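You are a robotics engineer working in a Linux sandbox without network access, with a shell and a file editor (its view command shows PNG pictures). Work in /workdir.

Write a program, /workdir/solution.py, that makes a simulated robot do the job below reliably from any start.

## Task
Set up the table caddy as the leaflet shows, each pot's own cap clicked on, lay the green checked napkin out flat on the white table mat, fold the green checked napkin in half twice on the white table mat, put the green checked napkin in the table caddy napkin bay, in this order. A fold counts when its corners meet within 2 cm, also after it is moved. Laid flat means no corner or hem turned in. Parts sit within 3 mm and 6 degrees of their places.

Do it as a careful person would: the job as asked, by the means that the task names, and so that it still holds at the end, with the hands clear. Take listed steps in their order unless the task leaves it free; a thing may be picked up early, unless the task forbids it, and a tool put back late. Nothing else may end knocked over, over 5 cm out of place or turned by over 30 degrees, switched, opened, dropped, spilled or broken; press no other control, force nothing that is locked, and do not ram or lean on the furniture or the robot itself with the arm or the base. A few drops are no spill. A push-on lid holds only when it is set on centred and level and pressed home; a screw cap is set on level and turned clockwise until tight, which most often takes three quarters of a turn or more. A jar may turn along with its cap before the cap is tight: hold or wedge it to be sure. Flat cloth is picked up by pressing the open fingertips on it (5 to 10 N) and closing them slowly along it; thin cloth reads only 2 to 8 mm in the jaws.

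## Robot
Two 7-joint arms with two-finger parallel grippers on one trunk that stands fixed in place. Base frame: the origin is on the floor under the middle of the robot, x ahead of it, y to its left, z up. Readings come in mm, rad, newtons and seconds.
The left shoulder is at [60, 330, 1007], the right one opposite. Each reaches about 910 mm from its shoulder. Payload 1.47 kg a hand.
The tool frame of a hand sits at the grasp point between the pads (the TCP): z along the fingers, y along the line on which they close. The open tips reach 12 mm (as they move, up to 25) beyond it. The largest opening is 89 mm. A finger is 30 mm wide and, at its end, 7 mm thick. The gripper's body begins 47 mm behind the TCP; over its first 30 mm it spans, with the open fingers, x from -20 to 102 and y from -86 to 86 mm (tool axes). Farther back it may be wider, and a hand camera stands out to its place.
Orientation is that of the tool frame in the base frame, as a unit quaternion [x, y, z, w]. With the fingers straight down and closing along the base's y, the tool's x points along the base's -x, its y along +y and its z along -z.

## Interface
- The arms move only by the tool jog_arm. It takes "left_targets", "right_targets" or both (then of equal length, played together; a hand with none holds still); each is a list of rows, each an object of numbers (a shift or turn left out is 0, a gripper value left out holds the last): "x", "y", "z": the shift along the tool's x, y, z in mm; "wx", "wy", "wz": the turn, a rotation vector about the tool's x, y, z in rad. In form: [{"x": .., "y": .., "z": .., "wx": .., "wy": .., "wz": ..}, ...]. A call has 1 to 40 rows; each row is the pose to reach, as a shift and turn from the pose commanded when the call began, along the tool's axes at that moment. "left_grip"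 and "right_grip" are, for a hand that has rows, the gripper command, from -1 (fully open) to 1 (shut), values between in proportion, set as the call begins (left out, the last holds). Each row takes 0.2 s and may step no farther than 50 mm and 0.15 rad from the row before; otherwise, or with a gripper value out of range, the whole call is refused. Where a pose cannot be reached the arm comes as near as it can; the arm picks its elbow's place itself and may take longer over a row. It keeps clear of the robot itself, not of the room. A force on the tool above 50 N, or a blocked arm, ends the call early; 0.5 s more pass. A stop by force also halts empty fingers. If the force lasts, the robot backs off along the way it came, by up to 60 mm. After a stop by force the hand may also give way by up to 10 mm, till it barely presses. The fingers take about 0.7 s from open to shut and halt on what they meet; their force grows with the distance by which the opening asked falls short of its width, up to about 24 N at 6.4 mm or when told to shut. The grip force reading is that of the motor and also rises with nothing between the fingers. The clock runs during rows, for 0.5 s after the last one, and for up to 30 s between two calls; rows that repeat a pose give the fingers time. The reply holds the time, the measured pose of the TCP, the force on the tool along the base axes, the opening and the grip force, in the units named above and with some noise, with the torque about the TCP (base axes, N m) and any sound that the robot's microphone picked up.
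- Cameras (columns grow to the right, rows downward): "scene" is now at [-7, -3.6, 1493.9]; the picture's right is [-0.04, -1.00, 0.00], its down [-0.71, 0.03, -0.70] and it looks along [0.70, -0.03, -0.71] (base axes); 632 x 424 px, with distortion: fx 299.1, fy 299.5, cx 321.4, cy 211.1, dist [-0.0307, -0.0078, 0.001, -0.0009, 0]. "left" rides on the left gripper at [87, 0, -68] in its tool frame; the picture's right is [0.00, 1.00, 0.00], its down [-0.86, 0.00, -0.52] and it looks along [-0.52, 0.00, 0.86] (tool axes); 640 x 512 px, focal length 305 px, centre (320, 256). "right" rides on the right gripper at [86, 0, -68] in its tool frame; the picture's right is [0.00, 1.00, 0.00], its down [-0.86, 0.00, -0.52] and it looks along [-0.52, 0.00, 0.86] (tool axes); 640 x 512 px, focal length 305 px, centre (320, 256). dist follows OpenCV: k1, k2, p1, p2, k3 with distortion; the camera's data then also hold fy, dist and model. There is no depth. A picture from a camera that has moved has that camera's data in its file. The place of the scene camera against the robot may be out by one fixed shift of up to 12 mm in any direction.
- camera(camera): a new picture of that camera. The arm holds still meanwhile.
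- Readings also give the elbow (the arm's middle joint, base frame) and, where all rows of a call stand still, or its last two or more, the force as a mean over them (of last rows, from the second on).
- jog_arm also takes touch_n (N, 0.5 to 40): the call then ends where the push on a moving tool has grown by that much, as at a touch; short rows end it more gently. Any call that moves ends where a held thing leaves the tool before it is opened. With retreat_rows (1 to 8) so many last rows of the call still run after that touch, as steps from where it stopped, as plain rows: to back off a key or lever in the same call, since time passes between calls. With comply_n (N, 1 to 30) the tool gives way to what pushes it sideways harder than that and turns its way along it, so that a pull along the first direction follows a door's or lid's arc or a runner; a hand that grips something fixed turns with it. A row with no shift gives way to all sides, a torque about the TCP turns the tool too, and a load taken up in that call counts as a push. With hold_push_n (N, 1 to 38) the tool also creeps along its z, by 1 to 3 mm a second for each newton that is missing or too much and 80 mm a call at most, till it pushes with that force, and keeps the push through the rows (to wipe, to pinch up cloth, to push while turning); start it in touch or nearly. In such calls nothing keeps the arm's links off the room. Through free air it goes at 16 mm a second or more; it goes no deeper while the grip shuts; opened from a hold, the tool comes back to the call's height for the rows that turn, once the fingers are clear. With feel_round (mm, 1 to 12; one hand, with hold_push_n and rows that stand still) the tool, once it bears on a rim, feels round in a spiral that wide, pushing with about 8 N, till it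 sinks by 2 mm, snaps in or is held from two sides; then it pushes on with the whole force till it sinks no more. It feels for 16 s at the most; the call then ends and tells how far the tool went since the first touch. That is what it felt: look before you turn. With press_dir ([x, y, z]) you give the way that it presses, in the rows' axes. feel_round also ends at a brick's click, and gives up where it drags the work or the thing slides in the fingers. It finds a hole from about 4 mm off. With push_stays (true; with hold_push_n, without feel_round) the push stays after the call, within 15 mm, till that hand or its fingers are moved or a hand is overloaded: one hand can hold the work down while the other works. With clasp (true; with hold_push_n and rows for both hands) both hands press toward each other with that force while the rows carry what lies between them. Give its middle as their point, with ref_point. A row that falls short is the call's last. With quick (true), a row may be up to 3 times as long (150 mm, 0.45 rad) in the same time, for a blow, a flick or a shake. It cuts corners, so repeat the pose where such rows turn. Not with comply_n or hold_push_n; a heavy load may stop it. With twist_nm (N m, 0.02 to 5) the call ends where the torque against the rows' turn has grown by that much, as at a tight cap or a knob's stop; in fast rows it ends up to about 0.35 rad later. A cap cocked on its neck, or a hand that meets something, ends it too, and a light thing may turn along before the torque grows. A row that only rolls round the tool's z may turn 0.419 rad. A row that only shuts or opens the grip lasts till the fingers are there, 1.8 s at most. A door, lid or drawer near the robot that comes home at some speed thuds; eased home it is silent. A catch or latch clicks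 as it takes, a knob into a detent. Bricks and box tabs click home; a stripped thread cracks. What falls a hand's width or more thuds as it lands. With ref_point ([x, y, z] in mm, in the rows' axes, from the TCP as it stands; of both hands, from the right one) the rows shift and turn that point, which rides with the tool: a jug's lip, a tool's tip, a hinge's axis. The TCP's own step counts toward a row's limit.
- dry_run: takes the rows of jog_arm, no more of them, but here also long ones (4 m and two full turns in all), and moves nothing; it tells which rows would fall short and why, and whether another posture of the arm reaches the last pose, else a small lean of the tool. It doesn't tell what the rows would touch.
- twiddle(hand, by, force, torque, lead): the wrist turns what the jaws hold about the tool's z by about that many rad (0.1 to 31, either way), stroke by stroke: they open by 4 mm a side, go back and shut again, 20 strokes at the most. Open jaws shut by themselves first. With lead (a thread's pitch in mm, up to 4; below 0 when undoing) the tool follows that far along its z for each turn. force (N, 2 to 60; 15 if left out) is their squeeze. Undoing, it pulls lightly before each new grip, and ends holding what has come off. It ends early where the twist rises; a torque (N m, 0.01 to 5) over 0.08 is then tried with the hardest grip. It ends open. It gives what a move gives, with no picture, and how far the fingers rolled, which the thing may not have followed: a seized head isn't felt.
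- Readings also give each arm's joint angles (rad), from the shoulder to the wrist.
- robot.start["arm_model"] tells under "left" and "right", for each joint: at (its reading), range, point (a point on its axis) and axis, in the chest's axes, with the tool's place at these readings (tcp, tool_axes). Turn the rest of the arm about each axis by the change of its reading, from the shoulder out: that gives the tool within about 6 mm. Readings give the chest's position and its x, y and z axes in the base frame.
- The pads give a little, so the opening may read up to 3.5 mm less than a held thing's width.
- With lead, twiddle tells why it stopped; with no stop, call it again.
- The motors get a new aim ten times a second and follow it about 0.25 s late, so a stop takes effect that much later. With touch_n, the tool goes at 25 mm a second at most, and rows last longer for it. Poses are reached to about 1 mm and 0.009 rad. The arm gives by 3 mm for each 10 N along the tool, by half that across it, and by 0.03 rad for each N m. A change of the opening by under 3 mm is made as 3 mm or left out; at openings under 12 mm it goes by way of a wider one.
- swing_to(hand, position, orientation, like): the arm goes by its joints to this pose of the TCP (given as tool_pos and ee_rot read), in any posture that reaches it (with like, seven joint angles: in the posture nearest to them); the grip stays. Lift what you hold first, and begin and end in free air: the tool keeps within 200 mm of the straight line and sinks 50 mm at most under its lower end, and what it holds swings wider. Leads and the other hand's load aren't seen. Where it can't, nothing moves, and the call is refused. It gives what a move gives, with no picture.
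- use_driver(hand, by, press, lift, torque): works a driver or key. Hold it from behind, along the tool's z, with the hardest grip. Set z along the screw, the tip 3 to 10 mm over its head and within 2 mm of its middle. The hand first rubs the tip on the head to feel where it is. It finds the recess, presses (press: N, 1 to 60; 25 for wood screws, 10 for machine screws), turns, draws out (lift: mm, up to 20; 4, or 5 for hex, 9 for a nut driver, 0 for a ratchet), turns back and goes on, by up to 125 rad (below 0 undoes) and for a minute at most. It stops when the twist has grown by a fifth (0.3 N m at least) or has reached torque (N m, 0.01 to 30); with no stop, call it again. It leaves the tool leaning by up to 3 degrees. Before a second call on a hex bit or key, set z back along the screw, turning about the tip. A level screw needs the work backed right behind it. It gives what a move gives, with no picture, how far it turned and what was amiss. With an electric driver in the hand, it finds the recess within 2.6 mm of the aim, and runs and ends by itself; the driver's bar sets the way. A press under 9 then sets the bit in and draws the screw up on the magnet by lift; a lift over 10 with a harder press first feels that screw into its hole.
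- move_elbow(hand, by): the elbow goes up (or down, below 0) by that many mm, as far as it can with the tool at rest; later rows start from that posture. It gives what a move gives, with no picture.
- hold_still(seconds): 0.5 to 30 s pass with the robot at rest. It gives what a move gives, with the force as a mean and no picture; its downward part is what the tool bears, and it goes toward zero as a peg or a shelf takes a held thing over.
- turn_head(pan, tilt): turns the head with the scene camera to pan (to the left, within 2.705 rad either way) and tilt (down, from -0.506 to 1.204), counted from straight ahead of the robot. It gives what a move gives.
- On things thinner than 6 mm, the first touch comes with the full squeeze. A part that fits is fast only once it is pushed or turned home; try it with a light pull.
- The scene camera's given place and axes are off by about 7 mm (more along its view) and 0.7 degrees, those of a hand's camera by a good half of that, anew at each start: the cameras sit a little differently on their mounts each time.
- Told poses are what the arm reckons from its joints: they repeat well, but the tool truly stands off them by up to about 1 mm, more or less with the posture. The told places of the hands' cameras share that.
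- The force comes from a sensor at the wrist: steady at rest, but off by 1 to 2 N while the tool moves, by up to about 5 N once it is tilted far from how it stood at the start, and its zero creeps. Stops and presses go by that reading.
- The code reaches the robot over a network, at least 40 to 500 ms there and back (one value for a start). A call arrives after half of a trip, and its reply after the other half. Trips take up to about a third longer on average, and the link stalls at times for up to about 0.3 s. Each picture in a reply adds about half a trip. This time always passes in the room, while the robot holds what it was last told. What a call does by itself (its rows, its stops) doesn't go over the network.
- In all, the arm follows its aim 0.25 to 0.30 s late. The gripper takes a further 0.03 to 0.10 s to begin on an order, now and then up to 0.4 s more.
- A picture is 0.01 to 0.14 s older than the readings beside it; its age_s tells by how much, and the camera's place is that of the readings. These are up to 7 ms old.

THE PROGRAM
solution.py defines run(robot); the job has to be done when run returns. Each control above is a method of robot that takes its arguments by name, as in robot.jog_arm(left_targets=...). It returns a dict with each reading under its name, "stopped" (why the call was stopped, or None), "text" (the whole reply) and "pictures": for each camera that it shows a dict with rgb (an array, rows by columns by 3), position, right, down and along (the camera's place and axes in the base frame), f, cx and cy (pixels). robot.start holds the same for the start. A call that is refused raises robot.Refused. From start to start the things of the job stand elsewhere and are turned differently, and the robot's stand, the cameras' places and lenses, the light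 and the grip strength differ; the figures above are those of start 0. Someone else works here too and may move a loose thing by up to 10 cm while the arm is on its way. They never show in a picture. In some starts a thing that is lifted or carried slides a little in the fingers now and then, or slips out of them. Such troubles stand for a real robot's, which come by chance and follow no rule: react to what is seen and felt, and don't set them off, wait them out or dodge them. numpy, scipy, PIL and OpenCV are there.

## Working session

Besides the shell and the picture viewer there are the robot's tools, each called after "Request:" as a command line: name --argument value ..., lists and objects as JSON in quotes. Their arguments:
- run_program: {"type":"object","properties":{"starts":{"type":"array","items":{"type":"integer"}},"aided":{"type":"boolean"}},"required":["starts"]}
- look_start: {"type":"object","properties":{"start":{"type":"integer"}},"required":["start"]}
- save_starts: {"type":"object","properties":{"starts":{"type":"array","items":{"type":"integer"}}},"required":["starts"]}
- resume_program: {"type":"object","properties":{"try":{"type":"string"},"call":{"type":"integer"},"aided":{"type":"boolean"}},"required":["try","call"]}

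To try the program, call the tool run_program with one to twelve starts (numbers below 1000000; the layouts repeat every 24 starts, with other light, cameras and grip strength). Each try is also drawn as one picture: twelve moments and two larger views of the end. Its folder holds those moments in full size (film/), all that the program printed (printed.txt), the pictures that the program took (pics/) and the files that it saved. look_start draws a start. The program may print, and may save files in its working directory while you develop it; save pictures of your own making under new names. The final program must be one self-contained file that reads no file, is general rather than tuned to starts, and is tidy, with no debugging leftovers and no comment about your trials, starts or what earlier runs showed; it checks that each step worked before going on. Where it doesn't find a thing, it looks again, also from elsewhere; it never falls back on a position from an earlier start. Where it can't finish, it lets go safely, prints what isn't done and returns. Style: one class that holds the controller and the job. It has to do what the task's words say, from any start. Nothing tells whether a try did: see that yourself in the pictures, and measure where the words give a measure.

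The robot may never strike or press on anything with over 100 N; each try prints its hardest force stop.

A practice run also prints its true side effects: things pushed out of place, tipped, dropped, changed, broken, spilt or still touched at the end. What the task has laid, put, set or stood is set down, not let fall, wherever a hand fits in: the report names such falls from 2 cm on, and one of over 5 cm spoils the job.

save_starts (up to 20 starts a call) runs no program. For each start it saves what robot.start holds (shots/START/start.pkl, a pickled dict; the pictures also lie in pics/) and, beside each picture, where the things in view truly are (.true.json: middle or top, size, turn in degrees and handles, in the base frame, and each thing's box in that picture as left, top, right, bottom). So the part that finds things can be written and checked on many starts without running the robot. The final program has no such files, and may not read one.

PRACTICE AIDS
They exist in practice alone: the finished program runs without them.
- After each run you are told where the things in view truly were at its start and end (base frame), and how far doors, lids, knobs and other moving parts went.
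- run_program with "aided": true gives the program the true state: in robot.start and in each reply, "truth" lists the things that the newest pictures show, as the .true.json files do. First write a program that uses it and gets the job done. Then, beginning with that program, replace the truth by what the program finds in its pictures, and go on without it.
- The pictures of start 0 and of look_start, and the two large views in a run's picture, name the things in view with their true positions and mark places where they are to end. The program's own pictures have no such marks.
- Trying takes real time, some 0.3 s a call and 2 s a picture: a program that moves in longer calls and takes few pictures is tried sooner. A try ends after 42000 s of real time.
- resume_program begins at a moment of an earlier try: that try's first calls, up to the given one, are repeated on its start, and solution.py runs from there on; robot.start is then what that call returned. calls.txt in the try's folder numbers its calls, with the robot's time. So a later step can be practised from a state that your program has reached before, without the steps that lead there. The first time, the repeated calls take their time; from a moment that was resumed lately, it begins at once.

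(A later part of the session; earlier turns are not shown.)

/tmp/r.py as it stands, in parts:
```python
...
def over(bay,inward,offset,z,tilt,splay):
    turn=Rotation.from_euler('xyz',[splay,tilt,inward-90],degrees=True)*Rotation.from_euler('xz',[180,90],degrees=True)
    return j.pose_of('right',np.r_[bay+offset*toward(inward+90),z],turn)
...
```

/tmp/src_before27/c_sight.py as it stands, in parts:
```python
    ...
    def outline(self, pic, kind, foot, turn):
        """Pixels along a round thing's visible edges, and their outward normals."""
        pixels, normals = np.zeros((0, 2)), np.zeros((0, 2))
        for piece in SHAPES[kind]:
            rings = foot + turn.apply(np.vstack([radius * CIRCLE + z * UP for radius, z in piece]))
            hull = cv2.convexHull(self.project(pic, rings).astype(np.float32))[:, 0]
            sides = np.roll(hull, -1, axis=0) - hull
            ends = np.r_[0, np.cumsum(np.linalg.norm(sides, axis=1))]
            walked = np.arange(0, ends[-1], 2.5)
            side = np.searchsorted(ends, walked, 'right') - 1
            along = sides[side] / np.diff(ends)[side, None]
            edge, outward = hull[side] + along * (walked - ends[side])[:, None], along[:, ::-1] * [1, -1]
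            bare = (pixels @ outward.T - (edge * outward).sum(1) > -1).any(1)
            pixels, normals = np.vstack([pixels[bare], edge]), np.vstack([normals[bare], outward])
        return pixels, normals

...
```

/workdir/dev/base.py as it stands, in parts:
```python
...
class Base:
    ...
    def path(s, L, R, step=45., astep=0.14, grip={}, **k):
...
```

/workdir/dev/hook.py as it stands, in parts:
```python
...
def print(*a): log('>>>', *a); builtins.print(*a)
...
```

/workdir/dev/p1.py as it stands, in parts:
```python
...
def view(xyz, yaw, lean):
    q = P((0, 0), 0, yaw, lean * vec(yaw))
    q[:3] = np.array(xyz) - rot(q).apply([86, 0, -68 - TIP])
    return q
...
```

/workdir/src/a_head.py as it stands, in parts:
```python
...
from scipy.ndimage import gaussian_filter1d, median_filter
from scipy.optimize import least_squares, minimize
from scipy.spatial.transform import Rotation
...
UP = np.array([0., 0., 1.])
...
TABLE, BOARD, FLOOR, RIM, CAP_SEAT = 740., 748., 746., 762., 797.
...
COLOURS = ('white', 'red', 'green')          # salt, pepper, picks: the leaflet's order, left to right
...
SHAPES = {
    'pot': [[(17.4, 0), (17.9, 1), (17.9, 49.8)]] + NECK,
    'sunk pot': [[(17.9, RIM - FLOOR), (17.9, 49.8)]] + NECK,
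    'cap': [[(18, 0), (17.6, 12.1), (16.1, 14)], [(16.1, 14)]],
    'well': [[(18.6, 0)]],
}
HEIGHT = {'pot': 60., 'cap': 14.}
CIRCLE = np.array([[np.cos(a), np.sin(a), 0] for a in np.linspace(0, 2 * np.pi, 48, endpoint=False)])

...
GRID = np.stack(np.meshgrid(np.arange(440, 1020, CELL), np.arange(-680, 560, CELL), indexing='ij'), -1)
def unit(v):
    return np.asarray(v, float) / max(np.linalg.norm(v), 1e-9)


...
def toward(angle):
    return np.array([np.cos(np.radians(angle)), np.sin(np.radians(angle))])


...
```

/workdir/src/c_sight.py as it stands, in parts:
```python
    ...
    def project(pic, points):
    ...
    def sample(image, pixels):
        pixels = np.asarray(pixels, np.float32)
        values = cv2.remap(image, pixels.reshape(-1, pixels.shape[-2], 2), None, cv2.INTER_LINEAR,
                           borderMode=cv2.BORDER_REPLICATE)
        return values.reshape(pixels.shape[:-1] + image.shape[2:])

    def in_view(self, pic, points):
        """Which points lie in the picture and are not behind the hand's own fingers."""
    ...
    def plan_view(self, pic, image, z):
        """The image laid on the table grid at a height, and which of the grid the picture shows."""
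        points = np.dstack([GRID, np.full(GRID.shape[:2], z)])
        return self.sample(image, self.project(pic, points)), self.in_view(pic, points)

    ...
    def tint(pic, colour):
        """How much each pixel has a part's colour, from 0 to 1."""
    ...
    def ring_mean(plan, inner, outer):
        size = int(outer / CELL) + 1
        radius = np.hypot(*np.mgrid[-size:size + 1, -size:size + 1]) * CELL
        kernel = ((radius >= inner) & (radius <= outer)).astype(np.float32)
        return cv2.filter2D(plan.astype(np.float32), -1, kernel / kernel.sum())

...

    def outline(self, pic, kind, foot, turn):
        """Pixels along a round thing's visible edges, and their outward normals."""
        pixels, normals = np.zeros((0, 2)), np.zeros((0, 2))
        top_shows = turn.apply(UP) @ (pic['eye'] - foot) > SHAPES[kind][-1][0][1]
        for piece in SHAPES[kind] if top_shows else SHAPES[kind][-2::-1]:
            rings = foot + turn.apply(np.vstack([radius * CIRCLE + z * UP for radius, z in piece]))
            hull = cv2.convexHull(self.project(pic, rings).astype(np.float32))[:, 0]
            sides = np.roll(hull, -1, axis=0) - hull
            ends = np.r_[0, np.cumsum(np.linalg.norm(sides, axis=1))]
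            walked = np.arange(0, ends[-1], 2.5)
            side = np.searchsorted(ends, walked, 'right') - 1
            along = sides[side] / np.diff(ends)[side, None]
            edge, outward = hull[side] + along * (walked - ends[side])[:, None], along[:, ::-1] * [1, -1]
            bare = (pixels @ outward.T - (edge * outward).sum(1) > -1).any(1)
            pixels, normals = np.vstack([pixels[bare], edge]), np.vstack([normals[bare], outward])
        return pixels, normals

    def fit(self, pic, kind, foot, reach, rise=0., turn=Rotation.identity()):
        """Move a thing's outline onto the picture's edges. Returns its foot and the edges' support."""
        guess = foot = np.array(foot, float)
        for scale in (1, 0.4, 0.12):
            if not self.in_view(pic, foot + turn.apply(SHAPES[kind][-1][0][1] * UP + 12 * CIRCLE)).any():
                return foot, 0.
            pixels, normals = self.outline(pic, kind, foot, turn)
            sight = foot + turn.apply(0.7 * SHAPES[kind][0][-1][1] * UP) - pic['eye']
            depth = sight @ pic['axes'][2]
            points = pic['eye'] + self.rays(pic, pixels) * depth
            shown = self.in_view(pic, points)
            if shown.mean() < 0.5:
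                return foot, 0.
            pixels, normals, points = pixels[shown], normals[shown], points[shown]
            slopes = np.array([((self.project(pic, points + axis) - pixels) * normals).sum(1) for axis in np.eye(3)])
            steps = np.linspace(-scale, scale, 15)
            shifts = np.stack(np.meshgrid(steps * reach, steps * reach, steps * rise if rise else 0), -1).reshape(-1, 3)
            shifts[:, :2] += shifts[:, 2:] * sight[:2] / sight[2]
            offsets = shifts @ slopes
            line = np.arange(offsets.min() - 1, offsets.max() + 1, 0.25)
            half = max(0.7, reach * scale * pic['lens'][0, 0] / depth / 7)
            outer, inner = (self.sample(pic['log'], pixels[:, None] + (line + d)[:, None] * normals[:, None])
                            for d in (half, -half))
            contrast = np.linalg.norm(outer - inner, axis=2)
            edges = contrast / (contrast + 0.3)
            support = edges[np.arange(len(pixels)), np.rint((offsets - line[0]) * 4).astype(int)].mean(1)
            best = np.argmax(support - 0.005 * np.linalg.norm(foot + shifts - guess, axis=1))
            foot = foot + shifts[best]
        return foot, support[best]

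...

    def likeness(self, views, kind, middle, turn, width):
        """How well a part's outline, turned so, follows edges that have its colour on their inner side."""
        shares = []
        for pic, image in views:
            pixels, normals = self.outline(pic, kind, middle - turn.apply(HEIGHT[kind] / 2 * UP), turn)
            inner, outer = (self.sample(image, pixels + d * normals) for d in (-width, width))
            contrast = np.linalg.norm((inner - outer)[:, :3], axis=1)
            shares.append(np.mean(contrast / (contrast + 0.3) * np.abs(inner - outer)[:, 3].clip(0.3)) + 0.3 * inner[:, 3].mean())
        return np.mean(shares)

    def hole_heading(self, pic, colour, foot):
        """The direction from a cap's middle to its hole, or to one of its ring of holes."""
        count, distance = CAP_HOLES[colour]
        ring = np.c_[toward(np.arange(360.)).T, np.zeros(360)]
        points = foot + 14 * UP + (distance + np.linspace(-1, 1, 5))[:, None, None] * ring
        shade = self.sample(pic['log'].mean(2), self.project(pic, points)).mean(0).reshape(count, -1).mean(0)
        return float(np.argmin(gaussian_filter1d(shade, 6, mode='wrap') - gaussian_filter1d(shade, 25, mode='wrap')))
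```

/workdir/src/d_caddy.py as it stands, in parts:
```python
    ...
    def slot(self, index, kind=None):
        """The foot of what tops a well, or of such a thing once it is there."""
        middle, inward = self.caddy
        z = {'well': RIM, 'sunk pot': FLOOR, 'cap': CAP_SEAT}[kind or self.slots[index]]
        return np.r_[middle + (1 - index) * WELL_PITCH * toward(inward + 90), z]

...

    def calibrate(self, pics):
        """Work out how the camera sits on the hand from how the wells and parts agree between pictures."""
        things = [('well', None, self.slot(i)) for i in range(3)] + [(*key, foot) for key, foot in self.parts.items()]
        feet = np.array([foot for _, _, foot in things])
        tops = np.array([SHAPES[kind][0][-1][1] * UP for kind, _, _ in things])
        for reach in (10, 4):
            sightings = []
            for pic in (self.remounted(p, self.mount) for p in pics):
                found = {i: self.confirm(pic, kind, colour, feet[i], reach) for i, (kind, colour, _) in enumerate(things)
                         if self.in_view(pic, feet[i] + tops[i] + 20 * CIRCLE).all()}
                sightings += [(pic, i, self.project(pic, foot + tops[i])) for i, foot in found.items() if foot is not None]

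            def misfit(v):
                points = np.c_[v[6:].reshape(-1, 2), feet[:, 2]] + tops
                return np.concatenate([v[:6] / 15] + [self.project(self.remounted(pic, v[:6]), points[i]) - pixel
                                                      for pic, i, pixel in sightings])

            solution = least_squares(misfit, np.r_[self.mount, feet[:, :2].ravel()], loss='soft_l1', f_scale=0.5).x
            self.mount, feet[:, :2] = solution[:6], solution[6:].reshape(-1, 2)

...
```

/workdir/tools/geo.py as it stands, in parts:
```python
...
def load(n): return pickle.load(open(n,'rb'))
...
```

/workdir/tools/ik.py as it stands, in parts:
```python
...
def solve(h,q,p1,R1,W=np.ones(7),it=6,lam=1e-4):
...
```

View /workdir/view/a.png

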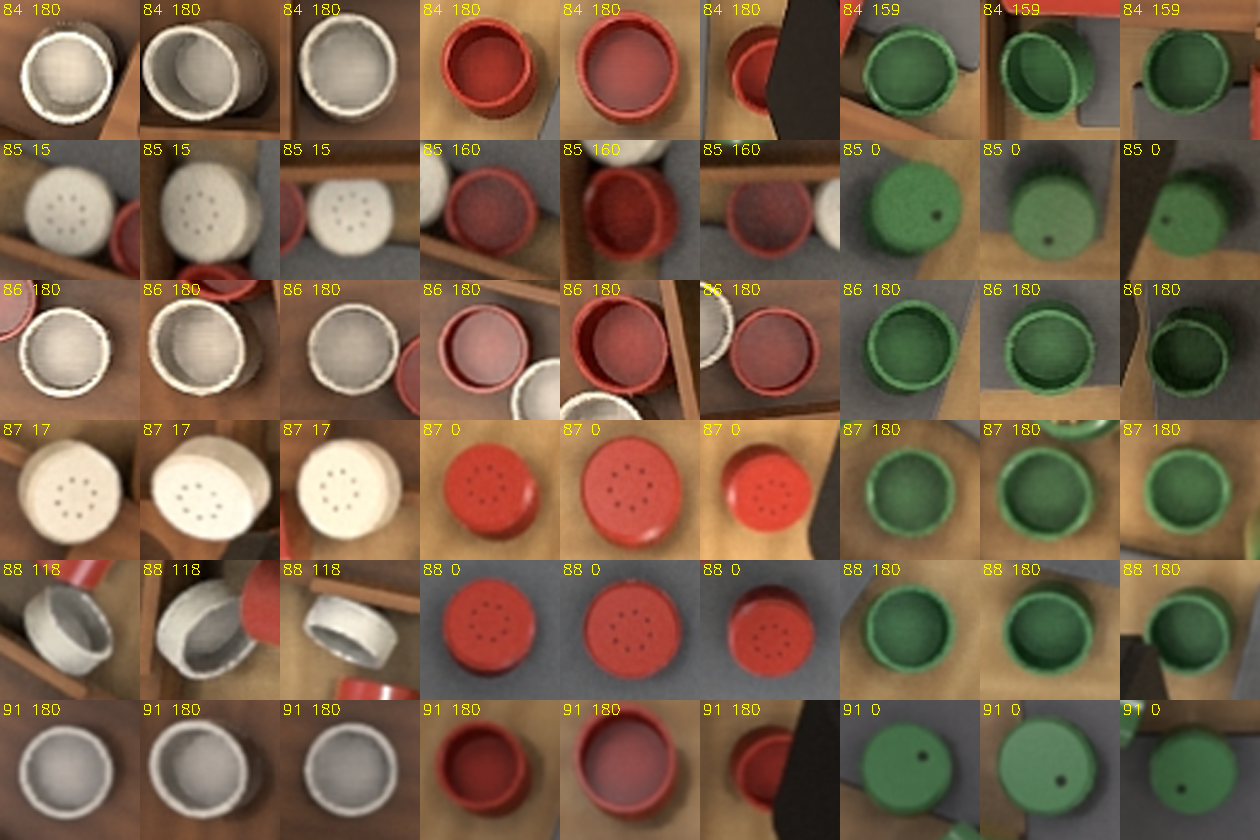

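```bash
cd /workdir && python3 - <<'E'
p='src/c_sight.py'; s=open(p).read()
a=s.index("    def likeness("); b=s.index("    def hole_heading(")
s=s[:a]+'''    def likeness(self, views, kind, middle, turn, width):
        """How well a part's outline, turned so, follows edges that have its colour on their inner side."""
        foot, shares = middle - turn.apply(HEIGHT[kind] / 2 * UP), []
        for pic, image in views:
            pixels, normals = self.outline(pic, 'bare ' + kind, foot, turn)
            inner, outer = (self.sample(image, pixels + d * normals) for d in (-width, width))
            contrast = np.linalg.norm((inner - outer)[:, :3], axis=1)
            shares.append(np.mean(contrast / (contrast + 0.3) + (inner - outer)[:, 3]) / 2)
        return np.mean(shares)

    def hollow(self, views, middle, turn):
        """By how much a cap turned so shows a bright rim round a hollow at its foot rather than at its top."""
        total = 0
        for pic, image in views:
            facing = turn.apply(UP) @ unit(middle - pic['eye'])
            rim, inside = (self.sample(image, self.project(pic, middle + turn.apply(radius * CIRCLE - 7 * np.sign(facing) * UP)))
                           for radius in (16.3, 13.5))
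            total += facing * (np.mean((rim - inside)[:, :3]) - 0.03)
        return total

    def lie(self, views, kind, place):
        """How a part near a place lies, upright or not: the likeness, its middle and its axis from foot to top."""
        def turn(v):
            return Rotation.from_rotvec([*v[3:] / 25, 0])

        def refined(v, width):
            best = minimize(lambda v: -self.likeness(views, kind, v[:3], turn(v), width), v, method='Nelder-Mead',
                            options={'initial_simplex': v + width * np.eye(6, 5), 'maxfev': 130})
            return -best.fun, best.x

        starts = [np.r_[place, 25 * np.radians(tilt) * toward(way)] for tilt in (15, 50, 90) for way in range(0, 360, 30)]
        starts.sort(key=lambda v: -self.likeness(views, kind, v[:3], turn(v), 4))
        v = max((refined(v, 4) for v in starts[:3]), key=lambda found: found[0])[1]
        ends = [refined(w, 1.5) for w in (v, np.r_[v[:3], v[3:] - 25 * np.pi * unit(v[3:])])]
        likeness, v = max(ends, key=lambda found: found[0] if kind == 'pot' else self.hollow(views, found[1][:3], turn(found[1])))
        return likeness, v[:3], turn(v).apply(UP)

'''+s[b:]
open(p,'w').write(s)
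p='src/d_caddy.py'; s=open(p).read()
s=s.replace('''    def calibrate(self, pics):''','''    def find_dropped(self, pics, kind, colour):
        """Search for a part that may have fallen over. Returns its middle and its axis, or None."""
        views = [(pic, np.dstack([pic['log'], self.tint(pic, colour)])) for pic in pics]
        heights, solid = np.arange(TABLE + 8, RIM + 40, 9), []
        for z in heights:
            maps = []
            for pic, image in views:
                plan, shown = self.plan_view(pic, image[..., 3], z)
                filled = cv2.morphologyEx(plan, cv2.MORPH_CLOSE, np.ones((13, 13)))
                fits = self.ring_mean(filled, 0, 16 + HEIGHT[kind] / 5) - self.ring_mean(plan, 42, 46)
                maps.append(np.where(self.ring_mean(shown, 0, 20 + HEIGHT[kind] / 4) > 0.95, fits, 9))
            solid.append(np.sort(maps, axis=0)[0] * (np.sort(maps, axis=0)[1] < 9))
        solid, found = np.array(solid), []
        if kind == 'cap':
            solid[:, np.linalg.norm(GRID - self.slot(COLOURS.index(colour))[:2], axis=2) < 28] = 0
        while solid.max() > 0.25 and len(found) < 3:
            level, row, column = np.unravel_index(solid.argmax(), solid.shape)
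            place = np.r_[GRID[row, column], heights[level]]
            solid[:, np.linalg.norm(GRID - place[:2], axis=2) < 45] = 0
            clear = [view for view in views if self.in_view(view[0], place + (20 + HEIGHT[kind] / 4) * CIRCLE).mean() > 0.8]
            found.append(self.lie(clear, kind, place) if len(clear) > 1 else (0,))
        self.dbg = found
        best = max(found, key=lambda entry: entry[0], default=(0,))
        return best[1:] if best[0] > 0.5 else None

    def calibrate(self, pics):''')
open(p,'w').write(s)
p='src/a_head.py'; s=open(p).read()
s=s.replace("""    'well': [[(18.6, 0)]],
""","""    'well': [[(18.6, 0)]],
    'bare pot': [[(17.4, 0), (17.9, 1), (17.9, 47.8), (14, 60)]],
    'bare cap': [[(18, 0), (17.6, 12.1), (16.1, 14)]],
""")
open(p,'w').write(s)
p='src/c_sight.py'; s=open(p).read()
s=s.replace("""        top_shows = turn.apply(UP) @ (pic['eye'] - foot) > SHAPES[kind][-1][0][1]
        for piece in SHAPES[kind] if top_shows else SHAPES[kind][-2::-1]:
""","""        for piece in SHAPES[kind]:
""")
open(p,'w').write(s)
E
cat > tools/dropped.py <<'E'
import sys,glob,pickle,time,numpy as np,cv2
sys.path.insert(0,'/workdir/tools'); import offline as O
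N={('pot','white'):'salt cellar',('pot','red'):'pepper pot',('pot','green'):'toothpick pot',('cap','white'):'white pot cap',('cap','red'):'red pot cap',('cap','green'):'green pot cap'}
kind=sys.argv[1]; cases=[(s,sorted(glob.glob(f'/workdir/runs/033_start{s}/p*_drop{kind}.pkl')),O.G['COLOURS']) for s in range(84,92)]
if kind=='pot': cases+=[(s,sorted(glob.glob(f'/workdir/runs/031_start{s}/p*_survey.pkl'))[3:6],[c]) for s,c in ((62,'red'),(67,'white'),(69,'green'))]
ims=[]
for s,fs,cs in cases:
    if not fs: continue
    j=O.job(); pics=[O.pic(j,f)[0] for f in fs]; T={}
    for f in fs: T.update({t['name']:t for t in pickle.load(open(f,'rb'))['truth']})
    out=[]
    for c in cs:
        t=T.get(N[kind,c])
        if not t or t['centre'][2]<700: continue
        t0=time.time(); r=j.find_dropped(pics,kind,c); L=' '.join(f'{e[0]:.2f}' for e in j.dbg)
        if r is None: out.append(f"{c[0]} NONE t{t.get('tilt',0)} [{L}]"); continue
        tilt=np.degrees(np.arccos(r[1][2])); out.append(f"{c[0]} d{np.linalg.norm(r[0]-t['centre']):.0f} t{t.get('tilt',0)}>{tilt:.0f} [{L}]")
        for f,pic in list(zip(fs,pics))[:3:2]:
            im=pickle.load(open(f,'rb'))['pic']['rgb'][:,:,::-1].copy(); u,v=j.project(pic,r[0]); im=cv2.resize(cv2.getRectSubPix(im,(90,90),(float(u),float(v))),(135,135))
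            a,b=[tuple(((j.project(pic,r[0]+k*r[1]*O.G['HEIGHT'][kind]/2)-(u,v))*1.5+67).astype(int).tolist()) for k in (-1,1)]
            cv2.arrowedLine(im,a,b,(255,0,0),1); cv2.putText(im,str(s),(2,12),0,.4,(0,255,255),1); ims.append(im)
    print(s,' | '.join(out),f'{time.time()-t0:.1f}s')
while len(ims)%12: ims.append(ims[0]*0)
cv2.imwrite('/workdir/view/a.png',np.vstack([np.hstack(ims[i:i+12]) for i in range(0,len(ims),12)]))
E
python3 tools/dropped.py cap; python3 tools/dropped.py pot
```

```text
84 w d6 t180>26 [0.55 0.84 0.44] | r d1 t180>178 [0.44 0.81] | g d1 t159>161 [0.74 0.45] 5.7s
85 w d2 t15>19 [0.67 0.47 0.39] | r d1 t160>165 [0.64 0.31] | g d2 t0>6 [0.74 0.43] 5.1s
86 w d4 t180>34 [0.81 0.00 0.00] | r d1 t180>10 [0.52 0.68] | g d1 t180>148 [0.74 0.49] 4.1s
87 w d4 t17>35 [0.58 0.82 0.46] | r d1 t0>12 [0.41 0.78] | g d2 t180>138 [0.71 0.62] 3.9s
88 w d1 t118>118 [0.46 0.67] | r d2 t0>9 [0.44 0.83] | g d2 t180>172 [0.76 0.71] 6.4s
89  6.4s
90 w NONE t180 [0.45 0.35 0.43] | g d2 t161>164 [0.67 0.61] 5.4s
91 w d5 t180>38 [0.52 0.81 0.44] | r d4 t180>180 [0.78] | g d4 t0>18 [0.48 0.70] 4.2s
84 w d231 t0>25 [0.42 0.62] | r d1 t89>93 [0.73 0.67] | g d167 t12>146 [0.63] 3.2s
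85 w d235 t0>23 [0.42 0.62] | r d330 t90>149 [0.67] | g d2 t90>106 [0.54 0.51] 3.7s
86 w d196 t90>22 [0.65 0.00] | r d1 t46>48 [0.76 0.68] | g d215 t90>147 [0.59 0.63] 4.2s
87 w d256 t0>25 [0.49 0.64] | r d3 t90>103 [0.68 0.68] | g d173 t0>30 [0.62 0.50 0.43] 4.3s
88 w d1 t73>74 [0.83 0.67] | r d169 t73>34 [0.63 0.66] | g d3 t0>5 [0.50 0.58] 4.1s
89 w d300 t90>29 [0.53 0.65] | r d270 t0>34 [0.52 0.70] | g d156 t90>146 [0.52 0.60] 4.4s
90 w d110 t89>148 [0.59 0.65] | r d2 t90>91 [0.76 0.72] | g d164 t15>35 [0.56 0.39] 4.6s
91 w d2 t90>97 [0.72 0.67 0.33] | g d2 t90>93 [0.68 0.60] 5.4s
62 r d2 t57>60 [0.73 0.71] 5.0s
67 w d183 t90>28 [0.42 0.66 0.00] 3.9s
69 g d178 t43>146 [0.56 0.63] 4.1s
```

```bash
cd /workdir && cat > /tmp/t.py <<'E'
import sys,glob,pickle,cv2,numpy as np
sys.path.insert(0,'/workdir/tools'); import offline as O
rows=[]
for grp in (((84,'salt cellar','white'),(86,'salt cellar','white')),((89,'salt cellar','white'),(90,'salt cellar','white')),((85,'pepper pot','red'),(88,'pepper pot','red')),((86,'toothpick pot','green'),(87,'toothpick pot','green')),((89,'toothpick pot','green'),(90,'toothpick pot','green'))):
    row=[]
    for s,name,col in grp:
        for f in sorted(glob.glob(f'/workdir/runs/033_start{s}/p*_droppot.pkl')):
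            D=pickle.load(open(f,'rb')); j=O.job(); pic,_=O.pic(j,f); t=[t for t in D['truth'] if t['name']==name]
            c=np.zeros((130,260,3),np.uint8)
            if t:
                u,v=j.project(pic,np.array(t[0]['centre'])); g=lambda im:cv2.resize(cv2.getRectSubPix(im,(100,100),(float(u),float(v))),(130,130))
                c=np.hstack([g(D['pic']['rgb'][:,:,::-1].copy()),g(np.repeat((j.tint(pic,col)*255).astype(np.uint8)[...,None],3,2))])
                cv2.putText(c,f"{s} {t[0].get('tilt',0)}",(2,14),0,.5,(0,255,255),1)
            row.append(c)
    rows.append(np.hstack(row))
cv2.imwrite('/workdir/view/a.png',np.vstack(rows))
E
python3 /tmp/t.py
```

```text
(no output)
```

View /workdir/view/a.png

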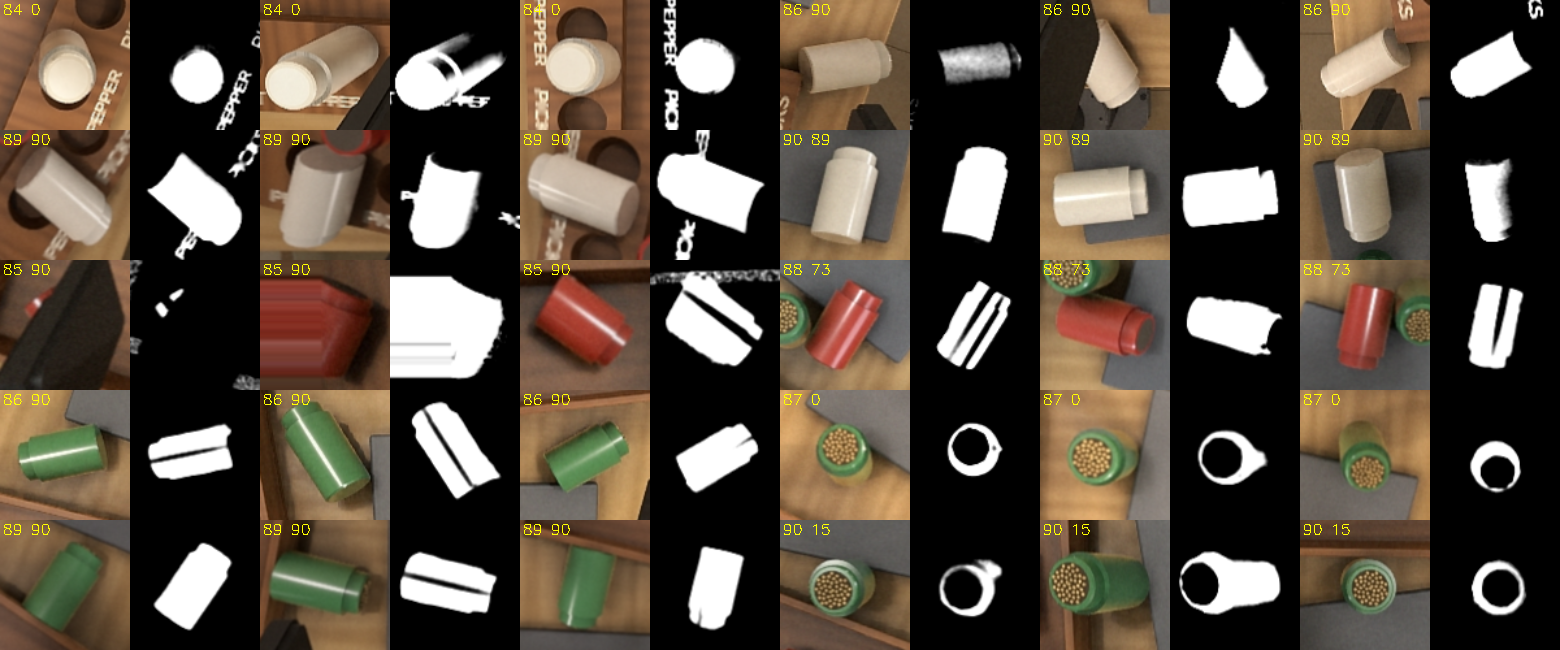

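```bash
cd /workdir && python3 - <<'E'
p='src/c_sight.py'; s=open(p).read()
a=s.index("    def likeness("); b=s.index("    def hole_heading(")
s=s[:a]+'''    def likeness(self, views, kind, middle, turn, width):
        """How well a part's outline, turned so, follows edges that have its colour on their inner side."""
        foot, shares = middle - turn.apply(HEIGHT[kind] / 2 * UP), []
        for pic, image in views:
            top_shows = turn.apply(UP) @ (pic['eye'] - middle) > HEIGHT[kind] / 2
            pixels, normals = self.outline(pic, SHAPES[kind][:-1] if top_shows else SHAPES[kind][-2::-1], foot, turn)
            inner, outer = (self.sample(image, pixels + d * normals) for d in (-width, width))
            contrast = np.linalg.norm((inner - outer)[:, :3], axis=1)
            shares.append(np.mean(contrast / (contrast + 0.3) + 0.1 * width * (inner - outer)[:, 3]))
        return np.mean(shares)

    def hollow(self, views, middle, turn):
        """Above 0 if a cap turned so shows the bright rim round its hollow at its foot, and none at its top."""
        total = 0
        for pic, image in views:
            facing = turn.apply(UP) @ unit(middle - pic['eye'])
            rings = [self.sample(image, self.project(pic, middle + turn.apply(radius * CIRCLE - 7 * np.sign(facing) * UP)))
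                     for radius in range(10, 18)]
            shade = np.mean(rings, axis=(1, 2))
            total += facing * (np.max(shade - np.minimum.accumulate(shade)) - 0.05)
        return total

    def lie(self, views, kind, place):
        """How a part near a place lies, upright or not: the likeness, its middle and its axis from foot to top."""
        def turn(v):
            return Rotation.from_rotvec([*v[3:] / 25, 0])

        def refined(v, width):
            best = minimize(lambda v: -self.likeness(views, kind, v[:3], turn(v), width), v, method='Nelder-Mead',
                            options={'initial_simplex': v + 1.5 * width * np.eye(6, 5), 'maxfev': 150})
            return -best.fun, best.x

        def flipped(v):
            return np.r_[v[:3], v[3:] - 25 * np.pi * unit(v[3:])]

        starts = [np.r_[place, 25 * np.radians(tilt) * toward(way)] for tilt in (15, 50, 90) for way in range(0, 360, 30)]
        starts.sort(key=lambda v: -self.likeness(views, kind, v[:3], turn(v), 5))
        v = max((refined(v, 4) for v in starts[:3]), key=lambda found: found[0])[1]
        likeness, v = max((refined(refined(w, 2)[1], 1) for w in (v, flipped(v))), key=lambda found: found[0])
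        if kind == 'cap' and abs(turn(v).apply(UP)[2]) > 0.5 and self.hollow(views, v[:3], turn(v)) < 0:
            v = flipped(v)
        return likeness, v[:3], turn(v).apply(UP)

'''+s[b:]
s=s.replace('''    def outline(self, pic, kind, foot, turn):
        """Pixels along a round thing's visible edges, and their outward normals."""
        pixels, normals = np.zeros((0, 2)), np.zeros((0, 2))
        for piece in SHAPES[kind]:''','''    def outline(self, pic, pieces, foot, turn):
        """Pixels along a round thing's visible edges, and their outward normals. Later pieces hide earlier ones."""
        pixels, normals = np.zeros((0, 2)), np.zeros((0, 2))
        for piece in pieces:''')
s=s.replace("self.outline(pic, kind, foot, turn)","self.outline(pic, SHAPES[kind], foot, turn)")
open(p,'w').write(s)
p='src/a_head.py'; s=open(p).read()
s=s.replace("""    'bare pot': [[(17.4, 0), (17.9, 1), (17.9, 47.8), (14, 60)]],
    'bare cap': [[(18, 0), (17.6, 12.1), (16.1, 14)]],
""","")
open(p,'w').write(s)
p='src/d_caddy.py'; s=open(p).read()
s=s.replace("def find_dropped(self, pics, kind, colour):","def find_dropped(self, pics, kind, colour, twin):")
s=s.replace("""        if kind == 'cap':
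            solid[:, np.linalg.norm(GRID - self.slot(COLOURS.index(colour))[:2], axis=2) < 28] = 0
""","""        solid[:, np.linalg.norm(GRID - twin[:2], axis=2) < 33] = 0
""").replace("best[0] > 0.5 else","best[0] > 0.35 else")
open(p,'w').write(s)
p='tools/dropped.py'; s=open(p).read()
s=s.replace("j.find_dropped(pics,kind,c)","j.find_dropped(pics,kind,c,np.array(T.get(N['cap' if kind=='pot' else 'pot',c],{'centre':[0,0,0]})['centre']))").replace("if not t or t['centre'][2]<700: continue","if not t or t['centre'][2]<700: continue").replace("    out=[]\n","    out=[]; t0=time.time()\n")
open(p,'w').write(s)
E
python3 tools/dropped.py cap; python3 tools/dropped.py pot
```

```text
84 w d1 t180>133 [0.81 0.39 0.49] | r d2 t180>171 [0.65 0.48] | g d1 t159>152 [0.65] 3.6s
85 w d4 t15>35 [0.72 0.34 0.44] | r d2 t160>157 [0.62] | g d1 t0>43 [0.55] 3.2s
86 w d1 t180>163 [0.82 0.00 0.00] | r d4 t180>46 [0.71 0.49 0.48] | g d4 t180>61 [0.65 0.45] 5.3s
87 w d4 t17>31 [0.82 0.35 0.42] | r d1 t0>6 [0.65 0.44 0.45] | g d3 t180>155 [0.59] 4.1s
88 w d2 t118>118 [0.36 0.73 0.53] | r d1 t0>7 [0.70 0.42] | g d4 t180>63 [0.64] 3.4s
89  0.0s
90 w d112 t180>75 [0.56 0.48 0.53] | g d4 t161>152 [0.67] 3.5s
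91 w d7 t180>149 [0.80 0.41 0.32] | r d2 t180>175 [0.64] | g d4 t0>22 [0.52] 3.5s
84 w d12 t0>28 [0.53] | r d0 t89>90 [0.64] | g NONE t12 [0.27] 4.9s
85 w d56 t0>158 [0.38] | r NONE t90 [] | g d11 t90>126 [0.46 0.31] 6.0s
86 w NONE t90 [0.00] | r d10 t46>134 [0.60] | g d2 t90>91 [0.59 0.40] 6.8s
87 w d5 t0>180 [0.72] | r d5 t90>142 [0.47] | g d4 t0>14 [0.46 0.35] 6.6s
88 w d1 t73>74 [0.73] | r d6 t73>114 [0.51] | g d10 t0>179 [0.56 0.42] 9.1s
89 w d9 t90>122 [0.59] | r d1 t0>1 [0.56] | g d7 t90>124 [0.45 0.36] 7.0s
90 w d6 t89>108 [0.61] | r d2 t90>91 [0.62] | g d32 t15>161 [0.43 0.27] 8.5s
91 w d2 t90>84 [0.70 0.32] | g d1 t90>92 [0.55 0.46] 6.7s
62 r d2 t57>57 [0.63] 4.6s
67 w d7 t90>140 [0.51 0.00] 4.1s
69 g d11 t43>134 [0.55 0.46] 6.2s
```

```bash
cd /workdir && python3 - <<'E'
p='src/c_sight.py'; s=open(p).read()
a=s.index("    def likeness("); b=s.index("    def hole_heading(")
s=s[:a]+'''    def shows_hollow(self, pics, middle, turn):
        """Whether a cap turned so has the bright rim round its hollow at its foot."""
        votes = 0
        for pic in pics:
            facing = turn.apply(UP) @ unit(middle - pic['eye'])
            rings = np.array([middle + turn.apply(radius * CIRCLE - 7 * np.sign(facing) * UP) for radius in range(10, 18)])
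            shade = self.sample(pic['log'], self.project(pic, rings)).mean((1, 2))
            votes += facing * (np.max(shade - np.minimum.accumulate(shade)) - 0.05)
        return votes > 0

    def lie(self, pics, kind, middle):
        """How a part near a place lies, upright or not: its edges' support, its middle and its axis from foot to top."""
        def tried(axis, reach):
            turn, half = Rotation.align_vectors([axis], [UP])[0], HEIGHT[kind] / 2 * axis
            feet, supports = zip(*(self.fit(pic, kind, middle - half, reach, turn=turn) for pic in pics))
            across = [np.eye(3) - np.outer(*[unit(foot + half - pic['eye'])] * 2) for pic, foot in zip(pics, feet)]
            met = np.linalg.solve(sum(across), sum(a @ (foot + half) for a, foot in zip(across, feet)))
            miss = np.mean([np.linalg.norm(a @ (foot + half - met)) for a, foot in zip(across, feet)])
            return np.mean(supports) - 0.01 * miss, met, axis

        axes = [np.r_[np.sqrt(1 - z * z) * toward(137.5 * i), z] for i, z in enumerate(np.linspace(1, -1, 1200))]
        _, middle, axis = max((tried(a, 14) for a in axes[::13]), key=lambda found: found[0])
        support, middle, axis = max((tried(a, 5) for a in axes if abs(a @ axis) > 0.94), key=lambda found: found[0])
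        if kind == 'cap' and abs(axis[2]) > 0.5 and not self.shows_hollow(pics, middle, Rotation.align_vectors([axis], [UP])[0]):
            axis = -axis
        return support, middle, axis

'''+s[b:]
s=s.replace('''    def outline(self, pic, pieces, foot, turn):
        """Pixels along a round thing's visible edges, and their outward normals. Later pieces hide earlier ones."""
        pixels, normals = np.zeros((0, 2)), np.zeros((0, 2))
        for piece in pieces:''','''    def outline(self, pic, kind, foot, turn):
        """Pixels along a round thing's visible edges, and their outward normals."""
        pixels, normals, pieces = np.zeros((0, 2)), np.zeros((0, 2)), SHAPES[kind]
        if turn.apply(UP) @ (pic['eye'] - foot) < pieces[-1][0][1]:
            pieces = pieces[-2::-1] + [pieces[0][:1]]
        for piece in pieces:''')
s=s.replace("self.outline(pic, SHAPES[kind], foot, turn)","self.outline(pic, kind, foot, turn)")
open(p,'w').write(s)
p='src/d_caddy.py'; s=open(p).read()
s=s.replace("found.append(self.lie(clear, kind, place)","found.append(self.lie([v[0] for v in clear], kind, place)").replace("best[0] > 0.35 else","best[0] > 0.2 else").replace("len(found) < 3","len(found) < 1")
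open(p,'w').write(s)
p='src/a_head.py'; s=open(p).read()
s=s.replace("least_squares, minimize","least_squares")
open(p,'w').write(s)
E
python3 tools/dropped.py cap > /tmp/cap.txt & python3 tools/dropped.py pot; wait; cat /tmp/cap.txt
```

```text
84 w d10 t0>180 [0.62] | r d1 t89>86 [0.51] | g d138 t12>111 [0.25] 7.9s
85 w d29 t0>143 [0.33] | r NONE t90 [] | g d4 t90>92 [0.40] 7.7s
86 w NONE t90 [0.00] | r d10 t46>134 [0.46] | g d2 t90>87 [0.47] 7.2s
87 w d6 t0>180 [0.53] | r d8 t90>93 [0.41] | g d10 t0>180 [0.42] 7.3s
88 w d2 t73>77 [0.60] | r d1 t73>73 [0.43] | g d11 t0>180 [0.45] 8.2s
89 w d1 t90>89 [0.56] | r d0 t0>0 [0.44] | g d2 t90>92 [0.38] 5.9s
90 w d2 t89>88 [0.59] | r d10 t90>88 [0.39] | g d11 t15>164 [0.48] 7.6s
91 w d1 t90>92 [0.57] | g d2 t90>94 [0.42] 7.3s
62 r d1 t57>56 [0.48] 7.7s
67 w d9 t90>95 [0.47] 5.5s
69 g d1 t43>43 [0.46] 7.0s
84 w d1 t180>180 [0.77] | r d3 t180>173 [0.60] | g d2 t159>164 [0.58] 6.5s
85 w d2 t15>11 [0.63] | r d4 t160>160 [0.51] | g d2 t0>0 [0.41] 5.3s
86 w d2 t180>175 [0.75] | r d3 t180>173 [0.64] | g d2 t180>173 [0.58] 6.4s
87 w d1 t17>15 [0.66] | r d5 t0>7 [0.49] | g d5 t180>170 [0.51] 6.6s
88 w d102 t118>48 [0.34] | r d3 t0>0 [0.54] | g d4 t180>171 [0.56] 5.6s
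89  0.0s
90 w d108 t180>75 [0.51] | g d5 t161>167 [0.59] 6.7s
91 w d1 t180>175 [0.68] | r d2 t180>173 [0.55] | g d5 t0>0 [0.40] 6.6s
```

```bash
cd /workdir && python3 - <<'E'
p='src/c_sight.py'; s=open(p).read()
s=s.replace("HEIGHT[kind] / 2 * axis","WAIST[kind] * axis")
s=s.replace("""for i, z in enumerate(np.linspace(1, -1, 1200))]
""","""
                for i, z in enumerate(np.arange(1, -0.4 if kind == 'pot' else -1, -1 / 600))]
""").replace("toward(137.5 * i), z] \n","toward(137.5 * i), z]\n")
open(p,'w').write(s)
p='src/a_head.py'; s=open(p).read()
s=s.replace("HEIGHT = {'pot': 60., 'cap': 14.}","WAIST = {'pot': 25., 'cap': 7.}  # from a part's foot to the middle of its widest piece")
open(p,'w').write(s)
p='src/d_caddy.py'; s=open(p).read()
s=s.replace("16 + HEIGHT[kind] / 5","16 + WAIST[kind] / 3").replace("20 + HEIGHT[kind] / 4","18 + WAIST[kind] / 2").replace("len(found) < 1","len(found) < 2")
open(p,'w').write(s)
p='tools/dropped.py'; s=open(p).read()
s=s.replace("np.linalg.norm(r[0]-t['centre'])","np.linalg.norm(r[0]+(kind=='pot')*5*r[1]-t['centre'])").replace("O.G['HEIGHT'][kind]/2","O.G['WAIST'][kind]")
open(p,'w').write(s)
E
python3 tools/dropped.py pot
```

```text
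84 w d1 t0>0 [0.50] | r d1 t89>86 [0.51] | g d126 t12>95 [0.20] 7.0s
85 w d27 t0>65 [0.28] | r NONE t90 [0.00] | g d5 t90>92 [0.39 0.22] 10.8s
86 w NONE t90 [0.00] | r d1 t46>44 [0.47] | g d2 t90>87 [0.47 0.29] 10.6s
87 w d32 t0>97 [0.41] | r d7 t90>93 [0.42] | g d1 t0>0 [0.42 0.25] 8.3s
88 w d2 t73>77 [0.59 0.39] | r d4 t73>73 [0.42] | g d2 t0>0 [0.46 0.17] 9.1s
89 w d1 t90>89 [0.55] | r d0 t0>0 [0.44] | g d1 t90>92 [0.39 0.23] 9.9s
90 w d2 t89>88 [0.60 0.26] | r d12 t90>88 [0.41] | g d4 t15>14 [0.47 0.28] 9.9s
91 w d1 t90>92 [0.57 0.39] | g d2 t90>94 [0.42 0.24] 7.9s
62 r d2 t57>56 [0.48] 4.6s
67 w d9 t90>95 [0.46 0.36] 6.4s
69 g d2 t43>43 [0.45 0.22] 10.3s
```

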